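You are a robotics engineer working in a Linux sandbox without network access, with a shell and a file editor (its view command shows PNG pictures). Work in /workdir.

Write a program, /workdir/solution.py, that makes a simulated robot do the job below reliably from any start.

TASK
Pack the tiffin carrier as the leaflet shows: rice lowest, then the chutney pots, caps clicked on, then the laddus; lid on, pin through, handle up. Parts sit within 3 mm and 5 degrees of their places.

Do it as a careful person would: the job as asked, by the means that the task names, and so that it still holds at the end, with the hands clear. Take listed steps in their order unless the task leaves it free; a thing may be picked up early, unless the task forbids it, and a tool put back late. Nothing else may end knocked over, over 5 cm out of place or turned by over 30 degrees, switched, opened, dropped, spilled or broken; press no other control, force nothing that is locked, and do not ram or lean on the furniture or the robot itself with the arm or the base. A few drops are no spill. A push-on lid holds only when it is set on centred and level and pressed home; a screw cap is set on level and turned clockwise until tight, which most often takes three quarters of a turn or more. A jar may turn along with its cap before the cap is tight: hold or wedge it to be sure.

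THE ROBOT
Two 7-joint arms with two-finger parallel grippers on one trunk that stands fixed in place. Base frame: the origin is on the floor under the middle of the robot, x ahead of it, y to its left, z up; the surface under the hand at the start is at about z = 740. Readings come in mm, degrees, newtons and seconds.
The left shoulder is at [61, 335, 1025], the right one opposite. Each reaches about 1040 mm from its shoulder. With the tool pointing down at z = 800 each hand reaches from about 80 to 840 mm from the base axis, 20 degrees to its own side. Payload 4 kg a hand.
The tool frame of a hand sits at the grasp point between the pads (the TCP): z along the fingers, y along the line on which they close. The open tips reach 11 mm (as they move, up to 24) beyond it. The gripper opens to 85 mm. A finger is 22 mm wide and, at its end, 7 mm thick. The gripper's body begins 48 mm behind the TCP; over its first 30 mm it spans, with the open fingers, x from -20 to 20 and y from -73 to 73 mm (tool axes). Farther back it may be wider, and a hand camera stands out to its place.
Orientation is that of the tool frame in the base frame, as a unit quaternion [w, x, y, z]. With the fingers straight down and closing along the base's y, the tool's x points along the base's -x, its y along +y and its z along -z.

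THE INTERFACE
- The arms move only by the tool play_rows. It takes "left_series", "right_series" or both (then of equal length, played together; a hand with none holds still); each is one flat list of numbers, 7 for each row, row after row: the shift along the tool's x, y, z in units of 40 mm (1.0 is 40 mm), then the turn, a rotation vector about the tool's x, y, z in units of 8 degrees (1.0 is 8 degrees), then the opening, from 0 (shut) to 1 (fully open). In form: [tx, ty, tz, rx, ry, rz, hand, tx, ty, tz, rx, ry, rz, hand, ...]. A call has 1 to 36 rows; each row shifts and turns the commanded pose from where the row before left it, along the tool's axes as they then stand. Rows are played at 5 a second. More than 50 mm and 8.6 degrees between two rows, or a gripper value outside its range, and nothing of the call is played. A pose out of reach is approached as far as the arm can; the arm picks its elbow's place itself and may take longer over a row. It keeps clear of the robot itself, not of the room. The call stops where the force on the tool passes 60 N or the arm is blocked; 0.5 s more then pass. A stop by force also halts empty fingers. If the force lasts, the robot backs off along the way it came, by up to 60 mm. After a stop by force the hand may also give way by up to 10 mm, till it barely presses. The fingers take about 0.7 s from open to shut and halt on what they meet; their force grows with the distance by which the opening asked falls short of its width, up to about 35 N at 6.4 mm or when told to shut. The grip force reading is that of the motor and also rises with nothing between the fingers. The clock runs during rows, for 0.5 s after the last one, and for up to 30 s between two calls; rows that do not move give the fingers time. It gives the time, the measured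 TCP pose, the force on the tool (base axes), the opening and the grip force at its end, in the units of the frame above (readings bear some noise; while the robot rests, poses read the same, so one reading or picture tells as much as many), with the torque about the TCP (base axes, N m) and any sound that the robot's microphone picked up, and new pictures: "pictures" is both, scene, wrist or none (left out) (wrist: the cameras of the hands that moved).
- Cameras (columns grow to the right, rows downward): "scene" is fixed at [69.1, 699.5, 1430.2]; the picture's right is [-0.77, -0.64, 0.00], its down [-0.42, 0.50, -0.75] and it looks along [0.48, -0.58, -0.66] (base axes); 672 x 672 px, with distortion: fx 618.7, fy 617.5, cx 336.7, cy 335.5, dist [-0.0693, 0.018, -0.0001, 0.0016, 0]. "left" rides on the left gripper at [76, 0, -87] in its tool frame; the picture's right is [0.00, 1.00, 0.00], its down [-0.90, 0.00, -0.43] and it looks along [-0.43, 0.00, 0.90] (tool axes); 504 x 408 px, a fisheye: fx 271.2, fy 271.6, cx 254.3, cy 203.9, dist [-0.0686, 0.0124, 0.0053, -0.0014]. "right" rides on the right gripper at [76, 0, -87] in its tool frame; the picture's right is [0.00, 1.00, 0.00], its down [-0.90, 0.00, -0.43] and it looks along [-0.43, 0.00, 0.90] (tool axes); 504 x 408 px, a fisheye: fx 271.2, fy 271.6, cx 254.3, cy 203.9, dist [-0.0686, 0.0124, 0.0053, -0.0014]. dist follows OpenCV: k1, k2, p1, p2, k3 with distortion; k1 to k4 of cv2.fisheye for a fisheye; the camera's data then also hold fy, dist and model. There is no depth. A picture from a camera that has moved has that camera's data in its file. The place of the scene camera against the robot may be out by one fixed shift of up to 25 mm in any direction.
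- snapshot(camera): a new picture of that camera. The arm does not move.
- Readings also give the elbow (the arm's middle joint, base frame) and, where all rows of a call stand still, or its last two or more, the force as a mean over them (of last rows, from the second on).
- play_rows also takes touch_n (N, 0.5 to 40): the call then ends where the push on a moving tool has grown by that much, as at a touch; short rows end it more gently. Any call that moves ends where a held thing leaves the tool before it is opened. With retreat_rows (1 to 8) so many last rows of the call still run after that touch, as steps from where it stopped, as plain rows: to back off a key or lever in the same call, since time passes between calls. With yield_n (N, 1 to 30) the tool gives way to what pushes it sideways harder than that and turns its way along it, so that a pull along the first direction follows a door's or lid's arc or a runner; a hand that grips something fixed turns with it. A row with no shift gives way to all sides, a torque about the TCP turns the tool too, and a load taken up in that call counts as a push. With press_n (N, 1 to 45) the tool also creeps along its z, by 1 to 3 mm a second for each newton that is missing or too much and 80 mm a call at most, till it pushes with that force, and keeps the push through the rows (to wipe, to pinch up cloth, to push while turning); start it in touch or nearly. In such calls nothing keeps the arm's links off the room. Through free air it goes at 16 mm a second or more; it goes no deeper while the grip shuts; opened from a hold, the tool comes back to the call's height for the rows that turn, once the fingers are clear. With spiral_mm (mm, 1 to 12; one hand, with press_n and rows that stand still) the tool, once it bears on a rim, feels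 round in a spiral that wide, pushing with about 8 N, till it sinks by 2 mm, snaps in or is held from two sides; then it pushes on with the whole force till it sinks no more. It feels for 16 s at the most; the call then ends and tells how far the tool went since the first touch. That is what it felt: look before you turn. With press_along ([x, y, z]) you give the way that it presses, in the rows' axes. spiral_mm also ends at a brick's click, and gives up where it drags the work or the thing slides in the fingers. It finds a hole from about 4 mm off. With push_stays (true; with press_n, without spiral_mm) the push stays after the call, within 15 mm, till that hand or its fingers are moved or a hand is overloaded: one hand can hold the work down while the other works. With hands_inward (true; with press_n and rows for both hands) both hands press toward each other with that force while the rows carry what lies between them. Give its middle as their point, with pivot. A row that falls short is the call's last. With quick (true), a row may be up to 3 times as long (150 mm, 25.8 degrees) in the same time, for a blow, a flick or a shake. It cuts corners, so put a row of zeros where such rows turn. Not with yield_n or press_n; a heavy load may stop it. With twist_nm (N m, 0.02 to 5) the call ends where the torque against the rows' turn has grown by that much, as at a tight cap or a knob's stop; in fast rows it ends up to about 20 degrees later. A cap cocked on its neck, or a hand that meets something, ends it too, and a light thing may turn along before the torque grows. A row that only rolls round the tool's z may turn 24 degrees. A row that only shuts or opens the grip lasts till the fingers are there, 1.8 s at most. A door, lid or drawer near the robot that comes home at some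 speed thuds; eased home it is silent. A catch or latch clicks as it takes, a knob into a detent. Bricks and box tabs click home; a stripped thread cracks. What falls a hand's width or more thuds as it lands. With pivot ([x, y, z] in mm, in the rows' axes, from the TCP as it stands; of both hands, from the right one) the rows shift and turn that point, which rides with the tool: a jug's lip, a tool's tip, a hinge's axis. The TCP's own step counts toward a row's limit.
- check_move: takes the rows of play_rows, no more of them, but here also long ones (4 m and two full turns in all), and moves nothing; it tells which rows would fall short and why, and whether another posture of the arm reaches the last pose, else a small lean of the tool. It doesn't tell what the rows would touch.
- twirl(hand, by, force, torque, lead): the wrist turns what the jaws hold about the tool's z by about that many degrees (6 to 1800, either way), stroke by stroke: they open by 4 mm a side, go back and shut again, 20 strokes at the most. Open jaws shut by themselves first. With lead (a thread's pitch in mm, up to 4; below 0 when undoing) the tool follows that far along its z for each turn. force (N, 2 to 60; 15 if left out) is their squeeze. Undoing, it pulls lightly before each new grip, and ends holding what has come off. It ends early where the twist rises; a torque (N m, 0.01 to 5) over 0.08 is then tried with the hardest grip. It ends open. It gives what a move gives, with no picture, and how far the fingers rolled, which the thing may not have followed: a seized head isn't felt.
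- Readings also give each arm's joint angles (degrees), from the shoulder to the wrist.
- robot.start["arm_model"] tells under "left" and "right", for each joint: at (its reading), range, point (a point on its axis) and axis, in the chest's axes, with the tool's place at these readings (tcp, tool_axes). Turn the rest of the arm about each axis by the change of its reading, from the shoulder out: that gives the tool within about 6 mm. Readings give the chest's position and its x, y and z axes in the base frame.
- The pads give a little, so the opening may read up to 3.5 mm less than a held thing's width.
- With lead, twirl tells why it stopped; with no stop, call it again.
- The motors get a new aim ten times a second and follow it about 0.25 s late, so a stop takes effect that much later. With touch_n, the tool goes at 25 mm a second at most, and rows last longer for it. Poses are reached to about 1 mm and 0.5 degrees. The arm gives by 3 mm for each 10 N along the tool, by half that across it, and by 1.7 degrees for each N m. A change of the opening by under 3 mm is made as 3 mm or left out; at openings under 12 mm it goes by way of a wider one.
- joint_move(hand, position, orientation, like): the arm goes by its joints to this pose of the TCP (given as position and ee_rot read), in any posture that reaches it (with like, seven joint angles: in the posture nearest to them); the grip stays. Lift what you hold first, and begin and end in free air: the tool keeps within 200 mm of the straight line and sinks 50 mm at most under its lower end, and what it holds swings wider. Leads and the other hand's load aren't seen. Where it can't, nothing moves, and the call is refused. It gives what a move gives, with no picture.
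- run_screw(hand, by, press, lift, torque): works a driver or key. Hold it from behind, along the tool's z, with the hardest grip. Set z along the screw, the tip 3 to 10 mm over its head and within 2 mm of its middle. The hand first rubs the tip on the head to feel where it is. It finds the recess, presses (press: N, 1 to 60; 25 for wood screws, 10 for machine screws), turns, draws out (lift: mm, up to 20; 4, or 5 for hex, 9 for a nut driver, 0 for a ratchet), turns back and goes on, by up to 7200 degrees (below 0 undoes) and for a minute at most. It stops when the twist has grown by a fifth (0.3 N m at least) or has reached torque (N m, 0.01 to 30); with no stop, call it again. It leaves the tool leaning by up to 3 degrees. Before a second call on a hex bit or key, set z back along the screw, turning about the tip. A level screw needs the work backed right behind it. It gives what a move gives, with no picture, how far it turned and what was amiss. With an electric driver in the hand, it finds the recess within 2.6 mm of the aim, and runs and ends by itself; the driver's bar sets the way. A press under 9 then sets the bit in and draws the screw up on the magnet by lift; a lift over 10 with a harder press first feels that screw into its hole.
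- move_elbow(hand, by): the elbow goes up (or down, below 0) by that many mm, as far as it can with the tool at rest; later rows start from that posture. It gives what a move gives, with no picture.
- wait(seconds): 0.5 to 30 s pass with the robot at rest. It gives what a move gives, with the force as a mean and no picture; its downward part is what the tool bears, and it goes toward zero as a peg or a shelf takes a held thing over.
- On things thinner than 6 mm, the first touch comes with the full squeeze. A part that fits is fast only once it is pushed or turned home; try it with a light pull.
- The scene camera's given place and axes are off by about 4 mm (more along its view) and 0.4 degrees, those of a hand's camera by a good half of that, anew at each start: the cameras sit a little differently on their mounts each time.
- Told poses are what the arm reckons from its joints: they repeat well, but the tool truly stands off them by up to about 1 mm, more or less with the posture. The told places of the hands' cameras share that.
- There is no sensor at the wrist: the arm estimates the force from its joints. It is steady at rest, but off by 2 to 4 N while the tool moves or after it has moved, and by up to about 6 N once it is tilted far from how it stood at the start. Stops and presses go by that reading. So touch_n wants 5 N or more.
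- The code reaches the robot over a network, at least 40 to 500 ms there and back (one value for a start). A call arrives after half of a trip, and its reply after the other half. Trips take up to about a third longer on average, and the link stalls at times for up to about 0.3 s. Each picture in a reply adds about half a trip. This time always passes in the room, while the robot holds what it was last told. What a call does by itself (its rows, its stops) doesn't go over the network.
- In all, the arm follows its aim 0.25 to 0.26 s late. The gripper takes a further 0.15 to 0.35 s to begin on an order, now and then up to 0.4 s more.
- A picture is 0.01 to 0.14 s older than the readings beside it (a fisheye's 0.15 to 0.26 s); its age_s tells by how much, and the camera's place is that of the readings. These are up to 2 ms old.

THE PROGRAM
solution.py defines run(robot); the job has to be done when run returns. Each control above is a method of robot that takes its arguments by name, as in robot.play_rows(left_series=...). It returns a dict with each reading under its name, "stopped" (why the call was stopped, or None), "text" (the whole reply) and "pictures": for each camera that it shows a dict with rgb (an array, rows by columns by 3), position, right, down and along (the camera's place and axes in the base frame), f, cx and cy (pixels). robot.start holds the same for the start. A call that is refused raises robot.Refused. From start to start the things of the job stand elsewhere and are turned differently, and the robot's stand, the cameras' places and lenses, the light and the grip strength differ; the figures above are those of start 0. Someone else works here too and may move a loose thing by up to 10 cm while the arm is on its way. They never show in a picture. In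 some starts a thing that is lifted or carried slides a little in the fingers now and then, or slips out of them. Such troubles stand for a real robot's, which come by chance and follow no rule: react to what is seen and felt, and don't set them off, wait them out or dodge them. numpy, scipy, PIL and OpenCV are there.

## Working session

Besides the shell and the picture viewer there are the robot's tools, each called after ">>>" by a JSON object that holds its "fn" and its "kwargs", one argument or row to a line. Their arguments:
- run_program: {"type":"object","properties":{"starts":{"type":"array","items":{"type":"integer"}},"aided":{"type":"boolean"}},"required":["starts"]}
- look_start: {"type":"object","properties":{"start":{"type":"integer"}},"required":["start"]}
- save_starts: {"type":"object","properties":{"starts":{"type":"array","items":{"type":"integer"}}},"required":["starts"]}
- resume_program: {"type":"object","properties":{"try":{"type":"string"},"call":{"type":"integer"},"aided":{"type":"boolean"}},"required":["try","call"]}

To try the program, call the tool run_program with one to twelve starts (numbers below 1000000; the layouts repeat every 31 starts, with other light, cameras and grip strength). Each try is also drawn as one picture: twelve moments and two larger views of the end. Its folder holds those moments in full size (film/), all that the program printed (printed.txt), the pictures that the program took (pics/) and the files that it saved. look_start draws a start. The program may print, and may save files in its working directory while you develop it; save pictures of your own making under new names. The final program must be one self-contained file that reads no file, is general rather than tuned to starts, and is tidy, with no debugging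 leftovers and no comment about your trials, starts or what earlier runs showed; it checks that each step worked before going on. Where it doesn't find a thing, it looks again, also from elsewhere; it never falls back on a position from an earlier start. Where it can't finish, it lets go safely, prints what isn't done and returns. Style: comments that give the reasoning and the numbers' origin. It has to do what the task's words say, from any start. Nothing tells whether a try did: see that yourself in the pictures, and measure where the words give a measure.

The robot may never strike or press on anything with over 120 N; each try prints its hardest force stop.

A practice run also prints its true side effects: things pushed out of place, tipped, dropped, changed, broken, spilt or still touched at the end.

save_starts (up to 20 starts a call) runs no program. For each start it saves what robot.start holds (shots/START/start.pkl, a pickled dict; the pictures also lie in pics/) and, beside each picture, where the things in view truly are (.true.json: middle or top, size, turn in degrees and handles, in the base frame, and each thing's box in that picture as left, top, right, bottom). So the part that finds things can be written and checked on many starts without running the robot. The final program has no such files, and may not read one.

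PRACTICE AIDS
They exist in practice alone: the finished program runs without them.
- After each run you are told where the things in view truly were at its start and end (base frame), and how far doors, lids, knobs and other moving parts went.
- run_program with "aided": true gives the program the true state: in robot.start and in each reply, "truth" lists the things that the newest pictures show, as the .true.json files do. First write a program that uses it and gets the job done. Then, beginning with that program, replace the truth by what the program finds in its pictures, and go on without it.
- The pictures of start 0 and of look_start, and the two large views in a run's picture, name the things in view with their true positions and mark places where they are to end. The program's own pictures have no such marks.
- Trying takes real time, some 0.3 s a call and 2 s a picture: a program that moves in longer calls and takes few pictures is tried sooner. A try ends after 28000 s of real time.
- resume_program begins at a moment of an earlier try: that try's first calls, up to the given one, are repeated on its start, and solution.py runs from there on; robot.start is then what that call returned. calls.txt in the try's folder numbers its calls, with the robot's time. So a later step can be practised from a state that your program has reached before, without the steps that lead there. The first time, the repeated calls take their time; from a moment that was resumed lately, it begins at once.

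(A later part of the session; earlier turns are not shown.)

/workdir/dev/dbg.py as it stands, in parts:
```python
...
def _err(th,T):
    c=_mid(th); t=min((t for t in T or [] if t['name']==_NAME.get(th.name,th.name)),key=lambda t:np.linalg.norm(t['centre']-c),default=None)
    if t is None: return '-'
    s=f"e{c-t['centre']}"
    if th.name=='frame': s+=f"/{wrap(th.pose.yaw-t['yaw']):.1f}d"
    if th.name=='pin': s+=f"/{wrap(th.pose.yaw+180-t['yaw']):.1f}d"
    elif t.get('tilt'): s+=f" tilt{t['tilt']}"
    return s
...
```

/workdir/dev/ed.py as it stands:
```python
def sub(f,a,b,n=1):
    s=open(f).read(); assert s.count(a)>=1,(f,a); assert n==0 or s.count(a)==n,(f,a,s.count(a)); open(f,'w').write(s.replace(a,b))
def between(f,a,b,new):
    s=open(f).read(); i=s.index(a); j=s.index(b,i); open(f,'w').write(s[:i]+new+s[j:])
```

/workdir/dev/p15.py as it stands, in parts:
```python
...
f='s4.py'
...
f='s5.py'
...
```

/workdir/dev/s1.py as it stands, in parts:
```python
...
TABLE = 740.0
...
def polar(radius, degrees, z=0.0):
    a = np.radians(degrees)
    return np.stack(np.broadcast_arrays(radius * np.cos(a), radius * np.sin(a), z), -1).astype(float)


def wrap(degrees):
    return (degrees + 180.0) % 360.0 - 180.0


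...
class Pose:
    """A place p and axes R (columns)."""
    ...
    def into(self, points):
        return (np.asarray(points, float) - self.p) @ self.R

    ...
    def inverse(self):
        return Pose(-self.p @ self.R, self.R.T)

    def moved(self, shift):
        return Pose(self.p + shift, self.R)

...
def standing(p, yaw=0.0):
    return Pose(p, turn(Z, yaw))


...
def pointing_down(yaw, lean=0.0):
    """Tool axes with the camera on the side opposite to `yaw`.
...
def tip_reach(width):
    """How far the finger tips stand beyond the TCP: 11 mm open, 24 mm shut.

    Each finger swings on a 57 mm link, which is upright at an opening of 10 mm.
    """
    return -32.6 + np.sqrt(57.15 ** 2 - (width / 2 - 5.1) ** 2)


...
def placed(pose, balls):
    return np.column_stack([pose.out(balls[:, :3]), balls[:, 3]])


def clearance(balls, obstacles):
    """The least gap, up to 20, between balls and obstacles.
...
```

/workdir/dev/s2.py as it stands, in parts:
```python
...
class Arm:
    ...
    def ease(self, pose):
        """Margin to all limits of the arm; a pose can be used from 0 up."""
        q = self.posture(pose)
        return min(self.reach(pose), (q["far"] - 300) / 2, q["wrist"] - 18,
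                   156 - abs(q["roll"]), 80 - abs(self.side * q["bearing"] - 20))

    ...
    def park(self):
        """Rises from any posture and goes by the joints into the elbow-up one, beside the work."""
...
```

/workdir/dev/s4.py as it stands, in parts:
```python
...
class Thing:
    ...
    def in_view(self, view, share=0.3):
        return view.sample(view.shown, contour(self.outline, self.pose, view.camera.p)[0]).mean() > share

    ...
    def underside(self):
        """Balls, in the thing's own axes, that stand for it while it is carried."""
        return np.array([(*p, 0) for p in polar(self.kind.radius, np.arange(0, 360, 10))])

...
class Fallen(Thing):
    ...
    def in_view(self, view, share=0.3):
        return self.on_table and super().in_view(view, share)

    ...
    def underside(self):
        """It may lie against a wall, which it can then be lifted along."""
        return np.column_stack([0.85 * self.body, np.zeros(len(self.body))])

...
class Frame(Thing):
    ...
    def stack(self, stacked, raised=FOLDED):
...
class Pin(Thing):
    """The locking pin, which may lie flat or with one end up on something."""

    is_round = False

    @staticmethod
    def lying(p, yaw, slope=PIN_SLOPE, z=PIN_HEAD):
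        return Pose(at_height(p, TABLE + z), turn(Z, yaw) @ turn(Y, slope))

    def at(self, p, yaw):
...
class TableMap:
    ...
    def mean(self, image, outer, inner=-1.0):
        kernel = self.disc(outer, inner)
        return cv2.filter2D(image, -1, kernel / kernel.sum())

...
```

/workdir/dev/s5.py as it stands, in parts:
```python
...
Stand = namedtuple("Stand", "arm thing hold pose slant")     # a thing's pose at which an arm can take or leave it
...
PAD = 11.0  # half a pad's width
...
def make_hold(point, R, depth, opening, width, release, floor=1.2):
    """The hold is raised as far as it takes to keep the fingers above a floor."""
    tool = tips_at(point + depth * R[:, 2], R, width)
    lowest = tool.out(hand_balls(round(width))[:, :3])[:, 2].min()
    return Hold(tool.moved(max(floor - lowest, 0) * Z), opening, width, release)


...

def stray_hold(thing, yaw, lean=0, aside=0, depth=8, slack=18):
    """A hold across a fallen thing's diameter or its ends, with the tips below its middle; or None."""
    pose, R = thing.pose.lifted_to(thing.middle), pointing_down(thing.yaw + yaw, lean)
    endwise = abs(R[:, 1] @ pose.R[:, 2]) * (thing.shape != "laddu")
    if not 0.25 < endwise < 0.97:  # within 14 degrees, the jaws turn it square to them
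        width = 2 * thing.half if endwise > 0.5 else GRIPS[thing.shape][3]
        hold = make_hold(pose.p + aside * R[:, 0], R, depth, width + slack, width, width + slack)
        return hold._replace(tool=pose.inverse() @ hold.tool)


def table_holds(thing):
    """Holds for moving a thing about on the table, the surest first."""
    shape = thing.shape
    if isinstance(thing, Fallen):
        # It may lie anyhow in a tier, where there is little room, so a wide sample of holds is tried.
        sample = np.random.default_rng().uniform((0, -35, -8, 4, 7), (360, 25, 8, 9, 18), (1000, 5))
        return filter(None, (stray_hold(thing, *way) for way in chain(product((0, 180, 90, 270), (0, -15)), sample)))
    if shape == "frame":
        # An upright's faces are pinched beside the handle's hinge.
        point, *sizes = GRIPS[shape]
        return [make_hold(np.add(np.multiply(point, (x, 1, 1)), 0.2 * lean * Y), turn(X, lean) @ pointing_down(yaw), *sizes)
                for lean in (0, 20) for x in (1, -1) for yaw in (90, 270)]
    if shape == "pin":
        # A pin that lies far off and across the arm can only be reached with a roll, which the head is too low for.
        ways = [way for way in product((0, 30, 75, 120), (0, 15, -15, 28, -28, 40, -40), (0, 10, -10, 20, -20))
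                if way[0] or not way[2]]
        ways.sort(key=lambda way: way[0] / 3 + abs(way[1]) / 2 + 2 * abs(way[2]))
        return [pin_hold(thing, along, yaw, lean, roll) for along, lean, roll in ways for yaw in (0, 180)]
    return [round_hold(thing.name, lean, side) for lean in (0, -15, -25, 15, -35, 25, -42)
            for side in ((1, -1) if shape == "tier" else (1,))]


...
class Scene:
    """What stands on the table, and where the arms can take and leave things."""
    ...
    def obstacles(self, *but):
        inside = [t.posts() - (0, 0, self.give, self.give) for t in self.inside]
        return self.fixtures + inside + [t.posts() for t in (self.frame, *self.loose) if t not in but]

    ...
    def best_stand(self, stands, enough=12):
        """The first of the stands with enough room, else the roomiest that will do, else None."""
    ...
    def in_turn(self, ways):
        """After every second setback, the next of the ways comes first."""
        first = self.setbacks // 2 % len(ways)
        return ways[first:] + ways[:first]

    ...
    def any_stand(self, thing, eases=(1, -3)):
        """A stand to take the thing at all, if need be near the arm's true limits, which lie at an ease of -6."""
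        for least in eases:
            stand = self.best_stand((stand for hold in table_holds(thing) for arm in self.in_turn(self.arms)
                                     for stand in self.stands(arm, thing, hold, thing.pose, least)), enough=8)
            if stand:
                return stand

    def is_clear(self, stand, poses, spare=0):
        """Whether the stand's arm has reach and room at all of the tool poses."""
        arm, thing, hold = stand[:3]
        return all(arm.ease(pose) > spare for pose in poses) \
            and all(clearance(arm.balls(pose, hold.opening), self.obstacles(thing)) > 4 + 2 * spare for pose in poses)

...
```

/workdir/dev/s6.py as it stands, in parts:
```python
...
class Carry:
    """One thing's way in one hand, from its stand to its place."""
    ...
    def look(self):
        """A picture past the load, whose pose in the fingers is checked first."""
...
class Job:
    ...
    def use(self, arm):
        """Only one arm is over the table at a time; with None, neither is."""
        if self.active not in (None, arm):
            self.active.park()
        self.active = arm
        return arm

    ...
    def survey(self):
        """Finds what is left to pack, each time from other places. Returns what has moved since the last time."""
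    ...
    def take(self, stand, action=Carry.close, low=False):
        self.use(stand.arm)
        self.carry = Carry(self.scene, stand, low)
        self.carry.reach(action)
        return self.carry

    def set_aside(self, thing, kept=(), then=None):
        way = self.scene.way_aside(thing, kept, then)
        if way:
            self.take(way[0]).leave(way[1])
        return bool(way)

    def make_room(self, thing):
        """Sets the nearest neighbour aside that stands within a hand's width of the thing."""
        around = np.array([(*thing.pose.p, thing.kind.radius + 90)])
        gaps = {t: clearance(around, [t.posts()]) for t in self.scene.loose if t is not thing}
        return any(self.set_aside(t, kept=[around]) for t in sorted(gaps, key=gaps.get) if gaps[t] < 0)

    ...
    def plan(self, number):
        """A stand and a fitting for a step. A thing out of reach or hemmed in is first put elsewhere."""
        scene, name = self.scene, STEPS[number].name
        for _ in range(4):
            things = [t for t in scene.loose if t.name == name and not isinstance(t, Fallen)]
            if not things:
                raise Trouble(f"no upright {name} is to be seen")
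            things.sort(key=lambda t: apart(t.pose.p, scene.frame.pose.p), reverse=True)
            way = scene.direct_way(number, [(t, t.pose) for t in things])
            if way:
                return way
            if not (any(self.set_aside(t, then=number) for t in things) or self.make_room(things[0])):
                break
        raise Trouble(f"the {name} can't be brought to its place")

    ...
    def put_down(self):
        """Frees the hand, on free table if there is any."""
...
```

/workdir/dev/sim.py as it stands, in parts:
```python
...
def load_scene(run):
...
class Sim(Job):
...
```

View /workdir/v/m.png

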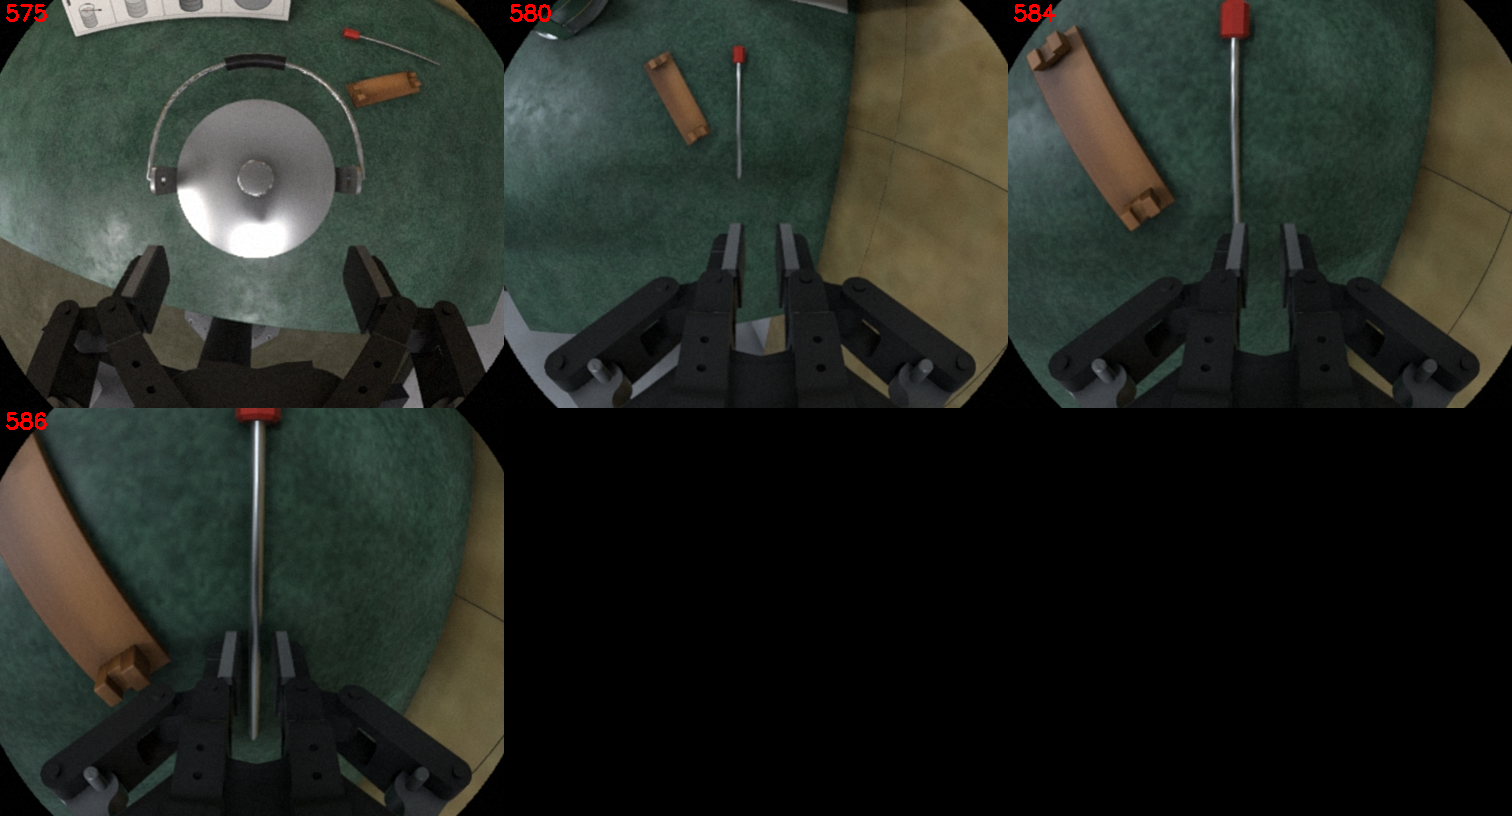

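```bash
cd /workdir/dev; sed -n '/^class Pose/,/^def hand_blocks/p' s1.py | head -120; cat e22.py; sed -n 80,140p dbg.py
```

```text
class Pose:
    """A place p and axes R (columns)."""

    def __init__(self, p, R=np.eye(3)):
        self.p, self.R = np.array(p, float), np.array(R, float)

    @property
    def yaw(self):
        return heading(self.R[:, 0])

    def out(self, local):
        return np.asarray(local, float) @ self.R.T + self.p

    def into(self, points):
        return (np.asarray(points, float) - self.p) @ self.R

    def __matmul__(self, other):
        return Pose(self.out(other.p), self.R @ other.R)

    def inverse(self):
        return Pose(-self.p @ self.R, self.R.T)

    def moved(self, shift):
        return Pose(self.p + shift, self.R)

    def lifted_to(self, z):
        return Pose(at_height(self.p, z), self.R)


def difference(a, b):
    """How far two poses differ, in mm or degrees, whichever is more."""
    return max(np.linalg.norm(a.p - b.p), np.linalg.norm(turn_vector(a.R.T @ b.R)))


def standing(p, yaw=0.0):
    return Pose(p, turn(Z, yaw))


DOWN = np.diag([-1.0, 1.0, -1.0])  # the tool pointing down, its camera on the -x side


def pointing_down(yaw, lean=0.0):
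    """Tool axes with the camera on the side opposite to `yaw`.

    A positive lean tips the fingers about their closing line towards `yaw`,
    so the pads stay upright and the wrist goes over to the camera's side.
    """
    return turn(Z, yaw) @ turn(Y, -lean) @ DOWN


def yaw_and_tilt(R):
    """Splits tool axes into turn(Z, yaw) @ turn(tilt) @ DOWN, with a level tilt vector."""
    tilt = unit((R[1, 2], -R[0, 2], 0)) * angle_between(R[:, 2], -Z)
    yaw = heading(-(turn(tilt, -1) @ R)[:, 0])
    return yaw, turn(Z, -yaw) @ tilt


# ------------------------------------------------------------ hand's shape

def tip_reach(width):
    """How far the finger tips stand beyond the TCP: 11 mm open, 24 mm shut.

    Each finger swings on a 57 mm link, which is upright at an opening of 10 mm.
    """
    return -32.6 + np.sqrt(57.15 ** 2 - (width / 2 - 5.1) ** 2)


def tips_at(point, R, width):
    """The tool's pose that has the middle of the finger tips at the point."""
    return Pose(point - R[:, 2] * tip_reach(width), R)


@lru_cache(None)
def hand_blocks(width):
# forces the fingertip press, and stops after the caps
_pr=Carry.press
def _p(self):
    if self.arm.opening>20: return
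    z=self.arm.pose.p.copy(); r=_pr(self); _w("TIPS",self.clicked,self.arm.pose.p-z); return r
Carry.press=_p
_st=Job.step
class Stop(Exception): pass
def _s(self,n):
    if n==8: raise Stop
    _st(self,n)
Job.step=_s
_r2=run
def run(robot):
    try: _r2(robot)
    except Stop: pass
    if not F: return f"seen{(s.seen-st.place)[:2]} {st.name}"
    F=standing(at_height(F[0]['centre'],TABLE),F[0]['yaw'])
    t=min((t for t in T if t['name']==_NAME.get(st.name,st.name)),key=lambda t:np.linalg.norm(t['centre']-F.out(st.place+Z*15)),default=None)
    if t is None: return 'none'
    e=F.into(t['centre'])-st.place*(st.name!='pin'); _R[s.num]=f"{st.name[:3]}{np.hypot(*e[:2]):.1f}"+(f"t{t['tilt']}" if t.get('tilt') and st.name!='pin' else '')
    return f"{s.num} seen{(s.seen-st.place)[:2]} TRUE {st.name} off{e[:2]} foot{t['foot_top_z'][0]-TABLE-st.place[2]:.1f} tilt{t.get('tilt')}"
_R={}
_wrap(Carry,'inspect',_packed)
_wrap(Job,'overview',lambda s,a,r:f"cam{s.scene.frame.pose.into(r.camera.p)} yaw{wrap(yaw_and_tilt(r.tool.R)[0]-s.scene.frame.pose.yaw):.0f} lean{angle_between(r.tool.R[:,2],-Z):.0f}")
_ex=examine
def examine(name,spots,views):
    t=_ex(name,spots,views); T=[x for v in views for x in getattr(v,'truth',None) or []]
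    _w('  examine',name,spots.mean(0)[:2],len(views),t and f"{type(t).__name__} s{t.strength:.2f} tilt={getattr(t,'tilt',0):.0f} z{t.pose.p[2]-TABLE:.0f} {_err(t,T)}")
    return t
_wrap(Job,'survey',lambda s,a,r:f"moved {[(t.name,t.pose.p[:2].round()) for t in r]} missing {list(s.missing())} odd {len(s.scene.odd)}")
_ji=Job.__init__
def _i(self,robot): _J[0]=self; _ji(self,robot)
Job.__init__=_i
_ti=Trouble.__init__
def _tt(self,*a): _w('TROUBLE',[f.name for f in traceback.extract_stack()[-6:-2]],_J[0].active and f'h{_J[0].active.pose.p[2]-TABLE:.0f}',*a); Exception.__init__(self,*a)
Trouble.__init__=_tt
_run=run
def run(robot):
    try: _run(robot)
    finally: print(' '.join(_R.values()),f"real {time.time()-_T0:.0f}s")
```

```bash
cd /workdir/dev; mkdir -p bak41; cp s[1-6].py bak41/; cat > p25.py <<'EOF'
from ed import *
sub('s5.py','''def stray_hold(thing, yaw,''','''def skew_hold(pin, along, yaw, lean):
    """A hold that has the pads' lowest corners on either side of the pin's shaft, with room for it to lie askew."""
    pose = pin.pose.moved(-TABLE * Z)
    depth = PAD / np.tan(np.radians(abs(lean)))
    hold = make_hold(pose.out(along * X), pointing_down(pose.yaw + yaw, lean), depth, 42, 4.6, 42)
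    return hold._replace(tool=pose.inverse() @ hold.tool)


def stray_hold(thing, yaw,''')
between('s5.py','''        # A pin that lies far off and across the arm can only be reached with a roll''','''        ways.sort(key=lambda way: way[0] / 3''','''        # A roll helps to reach a pin that lies far off across the arm, but only a propped shaft is high enough for it.
        ways = [way for way in product((0, 30, 75, 120), (0, 15, -15, 28, -28, 40, -40, -48), (0, 10, -10, 20, -20))
                if not way[2] or way[0] and not thing.is_flat]
''')
sub('s5.py','''    def is_clear(self, stand, poses, spare=0):''','''    def swinging_stand(self, pin):
        """A stand at which the jaws, closing askew, swing the pin square to them, and its pose then; or None."""
        for skew, lean, along, side, yaw, arm in product((20, 35, 50), (-30, -40, -48), (75, 30, 120), (1, -1), (0, 180),
                                                         self.in_turn(self.arms)):
            hold, pinch = skew_hold(pin, along, yaw + side * skew, lean), Pose(pin.pose.out(along * X))
            if arm.ease(pin.pose @ hold.tool) > 4:
                sweep = [pinch @ standing(0 * Z, by) @ pinch.inverse() @ pin.pose for by in np.linspace(0, side * skew, 9)]
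                if all(clearance(placed(pose, pin.underside()), self.obstacles(pin)) > 2 for pose in sweep[1:]):
                    stand = self.best_stand([Stand(arm, pin, hold, pin.pose, False)])
                    if stand:
                        return stand, sweep[-1]

    def is_clear(self, stand, poses, spare=0):''')
sub('s6.py','''    def make_room(self, thing):''','''    def swing(self, thing):
        """Turns a pin that lies far off across the arm, so that a hand leaning along it can reach it."""
        way = thing.shape == "pin" and self.scene.swinging_stand(thing)
        if way:
            self.take(way[0], Carry.squeeze)
            thing.pose = way[1]
        return bool(way)

    def make_room(self, thing):''')
sub('s6.py','''            if not (any(self.set_aside(t, then=number) for t in things) or self.make_room(things[0])):''','''            if not (any(self.set_aside(t, then=number) for t in things) or self.swing(things[0])
                    or self.make_room(things[0])):''')
EOF
python3 p25.py && bash mk2.sh s1.py s2.py s3.py s4.py s5.py s6.py && python3 lint.py
cat > t42.py <<'EOF'
# coverage of far pins: can the pin be set aside directly / after swings?
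from sim import *
m,th,hands=load_scene('027_start30')
j=Sim(Bot); j.arms=[a for a in j.arms if a.name in hands]
pin=[t for t in th if t.shape=='pin'][0]; fr=[t for t in th if t.shape=='frame'][0]
fr.pose=standing(np.array([600,5,740.]),-79); fr.stack(4)
sc=Scene(m,[fr,pin],j.arms,0,[])
print(pin.pose.p,pin.pose.yaw,[f[:,:2].mean(0) for f in sc.fixtures])
for h in (skew_hold(pin,75,40,l) for l in(-30,-40,-48)):
    T=pin.pose@h.tool; print('tips',pin.pose.into(T.out(tip_reach(4.6)*Z)),'corner',pin.pose.into(T.out(np.array([[11,0,tip_reach(4.6)],[-11,0,tip_reach(4.6)]]))),(T.out(np.array([[11,0,tip_reach(4.6)],[-11,0,tip_reach(4.6)]]))[:,2]-740))
for x in map(int,sys.argv[1:]):
    out=[]
    for yaw in range(-180,180,30):
        yaw+=6
        pin.pose=Pin.lying(np.array([x,-200,0.])-polar(91,yaw),yaw); s=''
        if clearance(placed(pin.pose,pin.underside()),sc.obstacles(pin))<0: out.append('.'); continue
        for k in range(3):
            st=sc.any_stand(pin)
            if st: s+='T'+('?' if st.arm.ease(st.pose@st.hold.tool)<1 else ''); break
            w=sc.swinging_stand(pin)
            if not w: s+='FAIL'; break
            s+=f's{abs(wrap(w[1].yaw-pin.pose.yaw)):.0f}'; pin.pose=w[1]
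        out.append(f'{yaw}:{s}')
    print(x,' '.join(out),flush=True)
EOF
(python3 t42.py 820 881 920 > /tmp/a0.txt 2>&1 &  python3 t42.py 850 895 950 980 > /tmp/a1.txt 2>&1; wait); cat /tmp/a0.txt; tail -4 /tmp/a1.txt
```

```text
undefined set()
unused {'_'}
self attrs set()
lines 2368 long []
[ 873.5 -103.6  748.3] -84.32536729540763 [array([ 789.4, -174.4]), array([938.6, 221.7])]
tips [67.7 -6.1  0.2] corner [[ 60.2 -12.2   5.5]
 [ 75.1   0.   -5.1]] [12.2  1.2]
tips [68.5 -5.4  1.8] corner [[ 61.8 -10.8   8.7]
 [ 75.1   0.   -5.1]] [15.3  1.2]
tips [69.3 -4.7  3. ] corner [[63.4 -9.5 11. ]
 [75.1  0.  -5.1]] [17.6  1.2]
820 . . . . . . . . . . . .
881 . -144:T -114:T -84:s35T -54:s20T . . . 66:T 96:s35T 126:s20T .
920 . -144:T -114:s20T -84:s50T -54:s35T -24:T . 36:T 66:s20T 96:s50T 126:s35T 156:T
850 . . . -84:s50T -54:FAIL . . . . 96:s35T 126:FAIL .
895 . -144:T -114:s20T -84:s50T -54:T . . 36:T 66:T? 96:s50T 126:s20T .
950 -174:T -144:T -114:s35T -84:FAIL -54:s35T -24:T 6:T 36:T 66:s20T 96:FAIL 126:s35T 156:T
980 -174:T -144:T -114:s35T -84:FAIL -54:s35T -24:T 6:T 36:T 66:s35T 96:FAIL 126:s50T 156:T
```

```bash
cd /workdir/dev; cat > e23.py <<'EOF'
# swing experiment: far pin first, then forced swings on the near pin
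def _pin(j,pin):
    arm=j.active; v=arm.look(); T=[t for t in v.truth or [] if t['name']=='locking pin']
    ok=pin.in_view(v); return _err(pin,v.truth)+str([ (np.round(t['centre']),t['yaw']) for t in T])
def run(robot):
    j=Job(robot)
    for arm in j.arms: arm.park()
    j.survey()
    def getpin(): return [t for t in j.scene.loose if t.shape=='pin'][0]
    for k in range(5):
        try:
            pin=getpin()
            if j.set_aside(pin,then=14): print('aside',_pin(j,pin)); break
            y=pin.pose.yaw
            if not j.swing(pin): print('no way'); break
            print('swung',round(wrap(pin.pose.yaw-y)),_pin(j,pin))
        except Trouble as e: print(e); j.put_down(); j.survey()
    for skew,lean,along in((50,-48,75),(-50,-40,30),(35,-30,120),(-50,-48,120)):
        try:
            pin=getpin(); sc=j.scene; done=False
            for side,yaw,arm in product((1,-1),(0,180),j.arms):
                hold, pinch = skew_hold(pin, along, yaw + side * skew, lean), Pose(pin.pose.out(along * X))
                if arm.ease(pin.pose @ hold.tool) > 4:
                    sweep = [pinch @ standing(0 * Z, by) @ pinch.inverse() @ pin.pose for by in np.linspace(0, side * skew, 9)]
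                    if all(clearance(placed(pose, pin.underside()), sc.obstacles(pin)) > 2 for pose in sweep[1:]):
                        stand = sc.best_stand([Stand(arm, pin, hold, pin.pose, False)])
                        if stand:
                            j.take(stand,Carry.squeeze); pin.pose=sweep[-1]; print('forced',side*skew,lean,along,_pin(j,pin)); done=True; break
            if not done: print('none',skew,lean,along)
        except Trouble as e: print(e); j.put_down(); j.survey()
    j.use(None)
EOF
bash mk2.sh s1.py s2.py s3.py s4.py s5.py s6.py dbg.py e23.py
```

```text
(no output)
```

>>> {"fn": "run_program", "kwargs": {
  "starts": [30,61,26,57],
  "aided": true
}}

```text
start 30: the program ran to its end; ended at 776 s after 276 calls; force stops 0; side effects: none; picture: runs/042_start30/film.png
truly, at the start (base frame, mm): tiffin frame middle [568.0, 50.0, 843.0], turned -90.0 degrees; rice tier middle [474.0, 219.0, 767.0], turned -93.0 degrees; tiffin tier middle [710.0, 234.0, 767.0], turned -74.0 degrees; tiffin tier middle [675.0, 419.0, 767.0], turned -81.0 degrees; chutney pot middle [724.0, 101.0, 755.0], turned 77.0 degrees; chutney pot middle [458.0, -127.0, 755.0], turned 19.0 degrees; chutney pot middle [554.0, -161.0, 755.0], turned 129.0 degrees; laddu middle [435.0, -310.0, 759.0], turned 40.0 degrees; laddu middle [443.0, -388.0, 759.0], turned -52.0 degrees; laddu middle [672.0, -251.0, 759.0], turned 60.0 degrees; laddu middle [573.0, -355.0, 759.0], turned -87.0 degrees; tiffin lid middle [449.0, 407.0, 755.0], turned -141.0 degrees; locking pin middle [881.0, -195.0, 746.0], turned 96.0 degrees; blue pot cap middle [443.0, 62.0, 745.0], turned -142.0 degrees; blue pot cap middle [531.0, -262.0, 745.0], turned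 -144.0 degrees; blue pot cap middle [672.0, -397.0, 745.0], turned 127.0 degrees
truly, at the end (base frame, mm): tiffin frame middle [568.0, 50.0, 843.0], turned -90.0 degrees; rice tier middle [474.0, 219.0, 767.0], turned -93.0 degrees; tiffin tier middle [710.0, 234.0, 767.0], turned -74.0 degrees; tiffin tier middle [675.0, 419.0, 767.0], turned -81.0 degrees; chutney pot middle [724.0, 101.0, 755.0], turned 77.0 degrees; chutney pot middle [458.0, -127.0, 755.0], turned 19.0 degrees; chutney pot middle [554.0, -161.0, 755.0], turned 129.0 degrees; laddu middle [435.0, -310.0, 759.0], turned 40.0 degrees; laddu middle [443.0, -388.0, 759.0], turned -52.0 degrees; laddu middle [672.0, -251.0, 759.0], turned 60.0 degrees; laddu middle [573.0, -355.0, 759.0], turned -87.0 degrees; tiffin lid middle [449.0, 407.0, 755.0], turned -141.0 degrees; locking pin middle [555.0, -496.0, 746.0], turned 83.0 degrees; blue pot cap middle [443.0, 62.0, 745.0], turned -142.0 degrees; blue pot cap middle [531.0, -262.0, 745.0], turned -144.0 degrees; blue pot cap middle [672.0, -397.0, 745.0], turned 127.0 degrees
the fingers missed the pin
the fingers missed the pin
swung -20 e[ 1.4 -1.7 -0.2]/-5.8d[(array([ 898., -199.,  746.]), 60.0)]
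aside e[-0.7 -0.2 -0.2]/-1.0d[(array([ 480., -494.,  746.]), 61.0)]
none 50 -48 75
forced 50 -40 30 e[-4.   0.3 -0.2]/-2.0d[(array([ 535., -499.,  746.]), 112.0)]
the fingers missed the pin
the fingers missed the pin

start 61: the program ran to its end; ended at 709 s after 273 calls; force stops 0; side effects: none; picture: runs/042_start61/film.png
truly, at the start (base frame, mm): tiffin frame middle [568.0, 50.0, 843.0], turned -90.0 degrees; rice tier middle [474.0, 219.0, 767.0], turned -93.0 degrees; tiffin tier middle [710.0, 234.0, 767.0], turned -74.0 degrees; tiffin tier middle [675.0, 419.0, 767.0], turned -81.0 degrees; chutney pot middle [724.0, 101.0, 755.0], turned 77.0 degrees; chutney pot middle [458.0, -127.0, 755.0], turned 19.0 degrees; chutney pot middle [554.0, -161.0, 755.0], turned 129.0 degrees; laddu middle [435.0, -310.0, 759.0], turned 40.0 degrees; laddu middle [443.0, -388.0, 759.0], turned -52.0 degrees; laddu middle [672.0, -251.0, 759.0], turned 60.0 degrees; laddu middle [573.0, -355.0, 759.0], turned -87.0 degrees; tiffin lid middle [449.0, 407.0, 755.0], turned -141.0 degrees; locking pin middle [881.0, -195.0, 746.0], turned 96.0 degrees; blue pot cap middle [443.0, 62.0, 745.0], turned -142.0 degrees; blue pot cap middle [531.0, -262.0, 745.0], turned -144.0 degrees; blue pot cap middle [672.0, -397.0, 745.0], turned 127.0 degrees
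truly, at the end (base frame, mm): tiffin frame middle [568.0, 50.0, 843.0], turned -90.0 degrees; rice tier middle [474.0, 219.0, 767.0], turned -93.0 degrees; tiffin tier middle [710.0, 234.0, 767.0], turned -74.0 degrees; tiffin tier middle [675.0, 419.0, 767.0], turned -81.0 degrees; chutney pot middle [724.0, 101.0, 755.0], turned 77.0 degrees; chutney pot middle [458.0, -127.0, 755.0], turned 19.0 degrees; chutney pot middle [554.0, -161.0, 755.0], turned 129.0 degrees; laddu middle [435.0, -310.0, 759.0], turned 40.0 degrees; laddu middle [443.0, -388.0, 759.0], turned -52.0 degrees; laddu middle [672.0, -251.0, 759.0], turned 60.0 degrees; laddu middle [573.0, -355.0, 759.0], turned -87.0 degrees; tiffin lid middle [449.0, 407.0, 755.0], turned -141.0 degrees; locking pin middle [546.0, -500.0, 746.0], turned 92.0 degrees; blue pot cap middle [443.0, 62.0, 745.0], turned -142.0 degrees; blue pot cap middle [531.0, -262.0, 745.0], turned -144.0 degrees; blue pot cap middle [672.0, -397.0, 745.0], turned 127.0 degrees
swung -35 e[-3.2  0.5 -0.2]/-6.3d[(array([ 876., -193.,  746.]), 67.0)]
the right arm can't reach its goal
the fingers missed the pin
aside e[ 0.3 -0.2 -0.2]/0.0d[(array([ 479., -494.,  746.]), 60.0)]
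none 50 -48 75
forced 50 -40 30 e[-2.   1.3 -0.2]/-0.0d[(array([ 533., -500.,  746.]), 110.0)]
the fingers missed the pin
the fingers missed the pin

start 26: the program ran to its end; ended at 439 s after 129 calls; force stops 0; side effects: none; picture: runs/042_start26/film.png
truly, at the start (base frame, mm): tiffin frame middle [558.0, -83.0, 843.0], turned 127.0 degrees; rice tier middle [485.0, 143.0, 767.0], turned -87.0 degrees; tiffin tier middle [655.0, 136.0, 767.0], turned -87.0 degrees; tiffin tier middle [658.0, 345.0, 767.0], turned -67.0 degrees; chutney pot middle [711.0, -399.0, 755.0], turned 153.0 degrees; chutney pot middle [598.0, -577.0, 755.0], turned 111.0 degrees; chutney pot middle [406.0, -397.0, 755.0], turned -39.0 degrees; laddu middle [599.0, -251.0, 759.0], turned 43.0 degrees; laddu middle [756.0, -22.0, 759.0], turned 33.0 degrees; laddu middle [565.0, -388.0, 759.0], turned -89.0 degrees; laddu middle [452.0, -275.0, 759.0], turned 121.0 degrees; tiffin lid middle [467.0, 330.0, 755.0], turned -89.0 degrees; locking pin middle [850.0, -175.0, 746.0], turned 113.0 degrees; blue pot cap middle [403.0, -133.0, 745.0], turned -102.0 degrees; blue pot cap middle [525.0, -282.0, 745.0], turned 83.0 degrees; blue pot cap middle [510.0, -498.0, 745.0], turned 151.0 degrees
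truly, at the end (base frame, mm): tiffin frame middle [558.0, -83.0, 843.0], turned 127.0 degrees; rice tier middle [485.0, 143.0, 767.0], turned -87.0 degrees; tiffin tier middle [655.0, 136.0, 767.0], turned -87.0 degrees; tiffin tier middle [658.0, 345.0, 767.0], turned -67.0 degrees; chutney pot middle [711.0, -399.0, 755.0], turned 153.0 degrees; chutney pot middle [598.0, -577.0, 755.0], turned 111.0 degrees; chutney pot middle [406.0, -397.0, 755.0], turned -39.0 degrees; laddu middle [599.0, -251.0, 759.0], turned 43.0 degrees; laddu middle [756.0, -22.0, 759.0], turned 33.0 degrees; laddu middle [565.0, -388.0, 759.0], turned -89.0 degrees; laddu middle [452.0, -275.0, 759.0], turned 121.0 degrees; tiffin lid middle [467.0, 330.0, 755.0], turned -89.0 degrees; locking pin middle [852.0, -181.0, 746.0], turned 122.0 degrees; blue pot cap middle [403.0, -133.0, 745.0], turned -102.0 degrees; blue pot cap middle [525.0, -282.0, 745.0], turned 83.0 degrees; blue pot cap middle [510.0, -498.0, 745.0], turned 151.0 degrees
truly, parts that move: tiffin handle turns from -100 (shut) to 0 (open) degrees: -100 at the start, -100 to -100 on the way, -100 at the end
swung 20 e[-1.8  0.6 -0.2]/-0.3d[(array([ 869., -163.,  746.]), 133.0)]
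swung 20 e[-2.4 -0.8 -0.2]/-1.3d[(array([ 873., -157.,  746.]), 154.0)]
swung 20 e[-3.  -2.5 -0.2]/-2.3d[(array([ 880., -135.,  746.]), 175.0)]
swung -20 e[-2.7 -1.9 -0.2]/0.7d[(array([ 878., -141.,  746.]), 152.0)]
swung 20 e[-4.  -1.5 -0.2]/-1.3d[(array([ 881., -136.,  746.]), 174.0)]
none 50 -48 75
forced -50 -40 30 e[-2.8 -0.4 -0.2]/0.7d[(array([ 852., -181.,  746.]), 122.0)]
none 35 -30 120
none -50 -48 120

start 57: the program ran to its end; ended at 462 s after 129 calls; force stops 0; side effects: none; picture: runs/042_start57/film.png
truly, at the start (base frame, mm): tiffin frame middle [558.0, -83.0, 843.0], turned 127.0 degrees; rice tier middle [485.0, 143.0, 767.0], turned -87.0 degrees; tiffin tier middle [655.0, 136.0, 767.0], turned -87.0 degrees; tiffin tier middle [658.0, 345.0, 767.0], turned -67.0 degrees; chutney pot middle [711.0, -399.0, 755.0], turned 153.0 degrees; chutney pot middle [598.0, -577.0, 755.0], turned 111.0 degrees; chutney pot middle [406.0, -397.0, 755.0], turned -39.0 degrees; laddu middle [599.0, -251.0, 759.0], turned 43.0 degrees; laddu middle [756.0, -22.0, 759.0], turned 33.0 degrees; laddu middle [565.0, -388.0, 759.0], turned -89.0 degrees; laddu middle [452.0, -275.0, 759.0], turned 121.0 degrees; tiffin lid middle [467.0, 330.0, 755.0], turned -89.0 degrees; locking pin middle [850.0, -175.0, 746.0], turned 113.0 degrees; blue pot cap middle [403.0, -133.0, 745.0], turned -102.0 degrees; blue pot cap middle [525.0, -282.0, 745.0], turned 83.0 degrees; blue pot cap middle [510.0, -498.0, 745.0], turned 151.0 degrees
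truly, at the end (base frame, mm): tiffin frame middle [558.0, -83.0, 843.0], turned 127.0 degrees; rice tier middle [485.0, 143.0, 767.0], turned -87.0 degrees; tiffin tier middle [655.0, 136.0, 767.0], turned -87.0 degrees; tiffin tier middle [658.0, 345.0, 767.0], turned -67.0 degrees; chutney pot middle [711.0, -399.0, 755.0], turned 153.0 degrees; chutney pot middle [598.0, -577.0, 755.0], turned 111.0 degrees; chutney pot middle [406.0, -397.0, 755.0], turned -39.0 degrees; laddu middle [599.0, -251.0, 759.0], turned 43.0 degrees; laddu middle [756.0, -22.0, 759.0], turned 33.0 degrees; laddu middle [565.0, -388.0, 759.0], turned -89.0 degrees; laddu middle [452.0, -275.0, 759.0], turned 121.0 degrees; tiffin lid middle [467.0, 330.0, 755.0], turned -89.0 degrees; locking pin middle [858.0, -184.0, 746.0], turned 127.0 degrees; blue pot cap middle [403.0, -133.0, 745.0], turned -102.0 degrees; blue pot cap middle [525.0, -282.0, 745.0], turned 83.0 degrees; blue pot cap middle [510.0, -498.0, 745.0], turned 151.0 degrees
swung 20 e[-0.1 -0.5 -0.2]/-0.3d[(array([ 869., -163.,  746.]), 133.0)]
swung 20 e[-1.6  0.1 -0.2]/-0.3d[(array([ 874., -159.,  746.]), 153.0)]
swung 20 e[-1.3 -0.5 -0.2]/-1.3d[(array([ 880., -138.,  746.]), 174.0)]
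swung -20 e[-3.  -1.  -0.2]/-3.3d[(array([ 880., -143.,  746.]), 156.0)]
swung 20 e[-4.3 -1.5 -0.2]/-5.3d[(array([ 883., -137.,  746.]), 178.0)]
none 50 -48 75
forced -50 -40 30 e[-7.   1.5 -0.2]/-4.3d[(array([ 858., -184.,  746.]), 127.0)]
none 35 -30 120
none -50 -48 120
```

```bash
cd /workdir/dev; for r in 042_start30 042_start61; do echo == $r; grep -E "take|TROUBLE|close|TEXT|fit pin" ../runs/$r/dev.txt | cut -c1-170; done; cat lg.py; sed -n '/^def hand_blocks/,/^def clearance/p' s1.py
```

```text
== 042_start30
#54 take pin  right [ 873.5 -103.4] lean48  t=179 real=140
#56   fit pin h310 s0.49 d[-1.2  0.2  0. ] e[ 0.   0.7 -0.2]/-0.6d 
#60   fit pin h86 s0.42 d[ 0.9 -2.   0. ] e[ 0.9 -1.3 -0.2]/-0.6d 
#63 TROUBLE ['swing', 'take', '_t', 'reach'] h33 the fingers missed the pin
#97 take pin  right [ 899.9 -104.4] lean40  t=299 real=239
#99   fit pin h307 s0.49 d[-1.7 -0.7  0. ] e[-0.1  0.7 -0.2]/0.4d 
#103   fit pin h86 s0.43 d[ 0.5 -2.   0. ] e[ 0.7 -1.3 -0.2]/0.6d 
#106 TROUBLE ['swing', 'take', '_t', 'reach'] h34 the fingers missed the pin
#142 take pin  right [ 915.4 -108.4] lean40  t=420 real=332
#144   fit pin h308 s0.49 d[-0.4  2.   0. ] e[ 0.8  1.7 -0.2]/-0.0d 
#148   fit pin h87 s0.47 d[ 0.  -2.8  0. ] e[ 1.  -1.1 -0.2]/0.1d 
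#154 take pin  right [ 952.9 -126.5] lean48  t=452 real=352
#156   fit pin h310 s0.45 d[-7.6  7.4  0. ] e[ 1.   1.  -0.2]/-0.5d 
#160   fit pin h86 s0.45 d[-0.6 -2.   0. ] e[ 0.9 -1.3 -0.2]/-0.1d 
#164   close w6.0 f40.9 off[-0.3  0.  -1.2]
#178 take pin  right [ 525. -415.] lean40  t=515 real=403
#180   fit pin h310 s0.52 d[-0.5  1.1  0. ] e[ 0.2  0.1 -0.2]/0.1d 
#184   fit pin h86 s0.45 d[ 0.6 -0.1  0. ] e[ 0.8  0.  -0.2]/0.0d 
#190 take pin  right [ 499.7 -412.8] lean30  t=546 real=423
#192   fit pin h310 s0.43 d[0.5 0.2 0. ] e[-1.   1.3 -0.2]/-0.4d 
#196   fit pin h88 s0.40 d[ 1.2 -0.2  0. ] e[ 0.1  1.1 -0.2]/-0.5d 
#199 TROUBLE ['run', 'take', '_t', 'reach'] h34 the fingers missed the pin
#233 take pin  right [ 519.3 -409.3] lean48  t=660 real=496
#235   fit pin h310 s0.53 d[-0.5 -0.6  0. ] e[ 0.5 -0.3 -0.2]/0.0d 
#239   fit pin h86 s0.42 d[1.  0.2 0. ] e[ 1.  -0.2 -0.2]/-0.3d 
#242 TROUBLE ['run', 'take', '_t', 'reach'] h31 the fingers missed the pin
== 042_start61
#54 take pin  right [ 873.4 -103.6] lean48  t=163 real=126
#56   fit pin h309 s0.47 d[-1.1  0.1  0. ] e[-0.   0.5 -0.2]/-0.6d 
#60   fit pin h87 s0.44 d[ 0.6 -1.   0. ] e[ 0.9 -0.5 -0.2]/-0.3d 
#66 take pin  right [ 917.5 -112.8] lean40  t=194 real=150
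#68   fit pin h309 s0.40 d[-5.5  3.9  0. ] e[-0.6  0.4 -0.2]/-0.6d 
#72   fit pin h87 s0.51 d[-0.4  0.1  0. ] e[-0.1  0.1 -0.2]/0.0d 
#73 TEXT ['right hand out of reach, approached as far as the arm can: row 13 (row 13: joint 4 at its end (1 is at the shoulder); short by 6.0 mm and 0.0 degrees)']
#73 TROUBLE ['reach', 'lower', 'feel', 'move'] h34 the right arm can't reach its goal
#106 take pin  right [ 911.9 -109.1] lean30  t=307 real=246
#108   fit pin h308 s0.46 d[0.3 2.1 0. ] e[ 0.2  1.9 -0.2]/-0.2d 
#112   fit pin h88 s0.45 d[-0.1 -2.3  0. ] e[ 0.2 -0.4 -0.2]/-0.1d 
#115 TROUBLE ['swing', 'take', '_t', 'reach'] h34 the fingers missed the pin
#151 take pin  right [ 925.5 -114.3] lean48  t=416 real=331
#153   fit pin h307 s0.48 d[-1.8  0.2  0. ] e[ 0.5  0.8 -0.2]/0.1d 
#157   fit pin h86 s0.43 d[-0.4 -1.7  0. ] e[ 0.4 -1.  -0.2]/0.3d 
#161   close w5.9 f41.7 off[-0.3  0.   0.5]
#174 take pin  right [ 525. -415.] lean40  t=475 real=378
#177   fit pin h310 s0.48 d[0.6 1.4 0. ] e[ 0.5  1.4 -0.2]/-0.3d 
#181   fit pin h87 s0.44 d[ 0.  -1.3  0. ] e[ 0.9 -0.2 -0.2]/0.0d 
#187 take pin  right [ 499.7 -412.8] lean30  t=504 real=397
#189   fit pin h309 s0.41 d[2.4 0.5 0. ] e[ 0.   1.6 -0.2]/-0.3d 
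#193   fit pin h88 s0.40 d[ 1.1 -1.4  0. ] e[ 1.1  0.1 -0.2]/-0.3d 
#196 TROUBLE ['run', 'take', '_t', 'reach'] h34 the fingers missed the pin
#230 take pin  right [ 515.  -411.5] lean48  t=606 real=466
#232   fit pin h310 s0.51 d[-0.4  0.   0. ] e[-0.5  0.3 -0.2]/0.1d 
#236   fit pin h86 s0.42 d[ 1.6 -1.1  0. ] e[ 1.1 -0.8 -0.2]/0.1d 
#239 TROUBLE ['run', 'take', '_t', 'reach'] h32 the fingers missed the pin
import sys,re
run,a,b=sys.argv[1],int(sys.argv[2]),int(sys.argv[3])
L=open(f'/workdir/runs/{run}/log.txt').read().split('\n')
for h,t in zip(L[::2],L[1::2]):
    n=int(h.split()[0][1:])
    if a<=n<=b:
        g=lambda k:(re.search(k+r': ([^|]*)',t) or [0,''])[1].strip()
        x=[l.strip() for l in t.split('|') if not l.strip().startswith(('left_','right_','clock'))]
        print(h[:90].replace("'",""),g('position'),'F',g('_force'),'w',g('grip_width'),'f',g('finger_force'),' '.join(x)[:70])
def hand_blocks(width):
    """The hand as blocks in tool axes, each its middle and three half edges.

    The sizes were measured in pictures of one hand taken by the other.
    """
    w, tip = width / 2, tip_reach(width)
    boxes = [((0, w + 3.5, tip - 18.75), (11, 3.5, 18.75)),  # pad
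             ((0, w + 9.5, tip - 21), (8, 2.5, 17)),         # its backing
             ((0, 0, -62), (19, 32, 14)),                    # palm
             ((0, 0, -86), (19, 42, 14)),
             ((-44, 0, -103), (12, 17, 19)),                 # block opposite the camera
             ((83, 0, -99), (18, 16, 17)),                   # camera
             ((56, 0, -153), (20, 46, 13))]                  # housing above it
    blocks = [np.vstack([middle, np.diag(half)]) for middle, half in boxes]
    joint, knuckle = np.array([0, w + 7.6, tip - 43.7]), np.array([0, w + 26, tip - 51])
    crank = np.array([0, np.interp(width, (0, 17, 47, 85), (52.5, 56, 61, 64.5)),
                      np.interp(width, (0, 17, 47, 85), (-61, -65, -74, -86))])
    for a, b, half in (((0, 12.7, -80), joint, 19.5), (joint, knuckle, 13.5), (knuckle, crank, 13.5)):
        along = unit(b - a)  # the finger's links are 13 mm thick
        blocks.append(np.array([(a + b) / 2, half * X, (b - a) / 2 + 4 * along, 6.5 * np.cross(X, along)]))
    return blocks + [b * (1, -1, 1) for b in blocks if b[0, 1] > 0]


@lru_cache(None)
def hand_balls(width):
    """The hand as rows of x, y, z and a radius: its blocks' surfaces, and the wrist."""
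    balls = [(0, 0, -z, 39) for z in range(135, 290, 25)]
    for block in hand_blocks(width):
        steps = [np.linspace(-1, 1, 2 + int(np.linalg.norm(half) / 6)) for half in block[1:]]
        balls += [(*(block[0] + np.dot(s, block[1:])), 0) for s in product(*steps) if np.abs(s).max() == 1]
    return np.array(balls)


def placed(pose, balls):
    return np.column_stack([pose.out(balls[:, :3]), balls[:, 3]])


def clearance(balls, obstacles):
```

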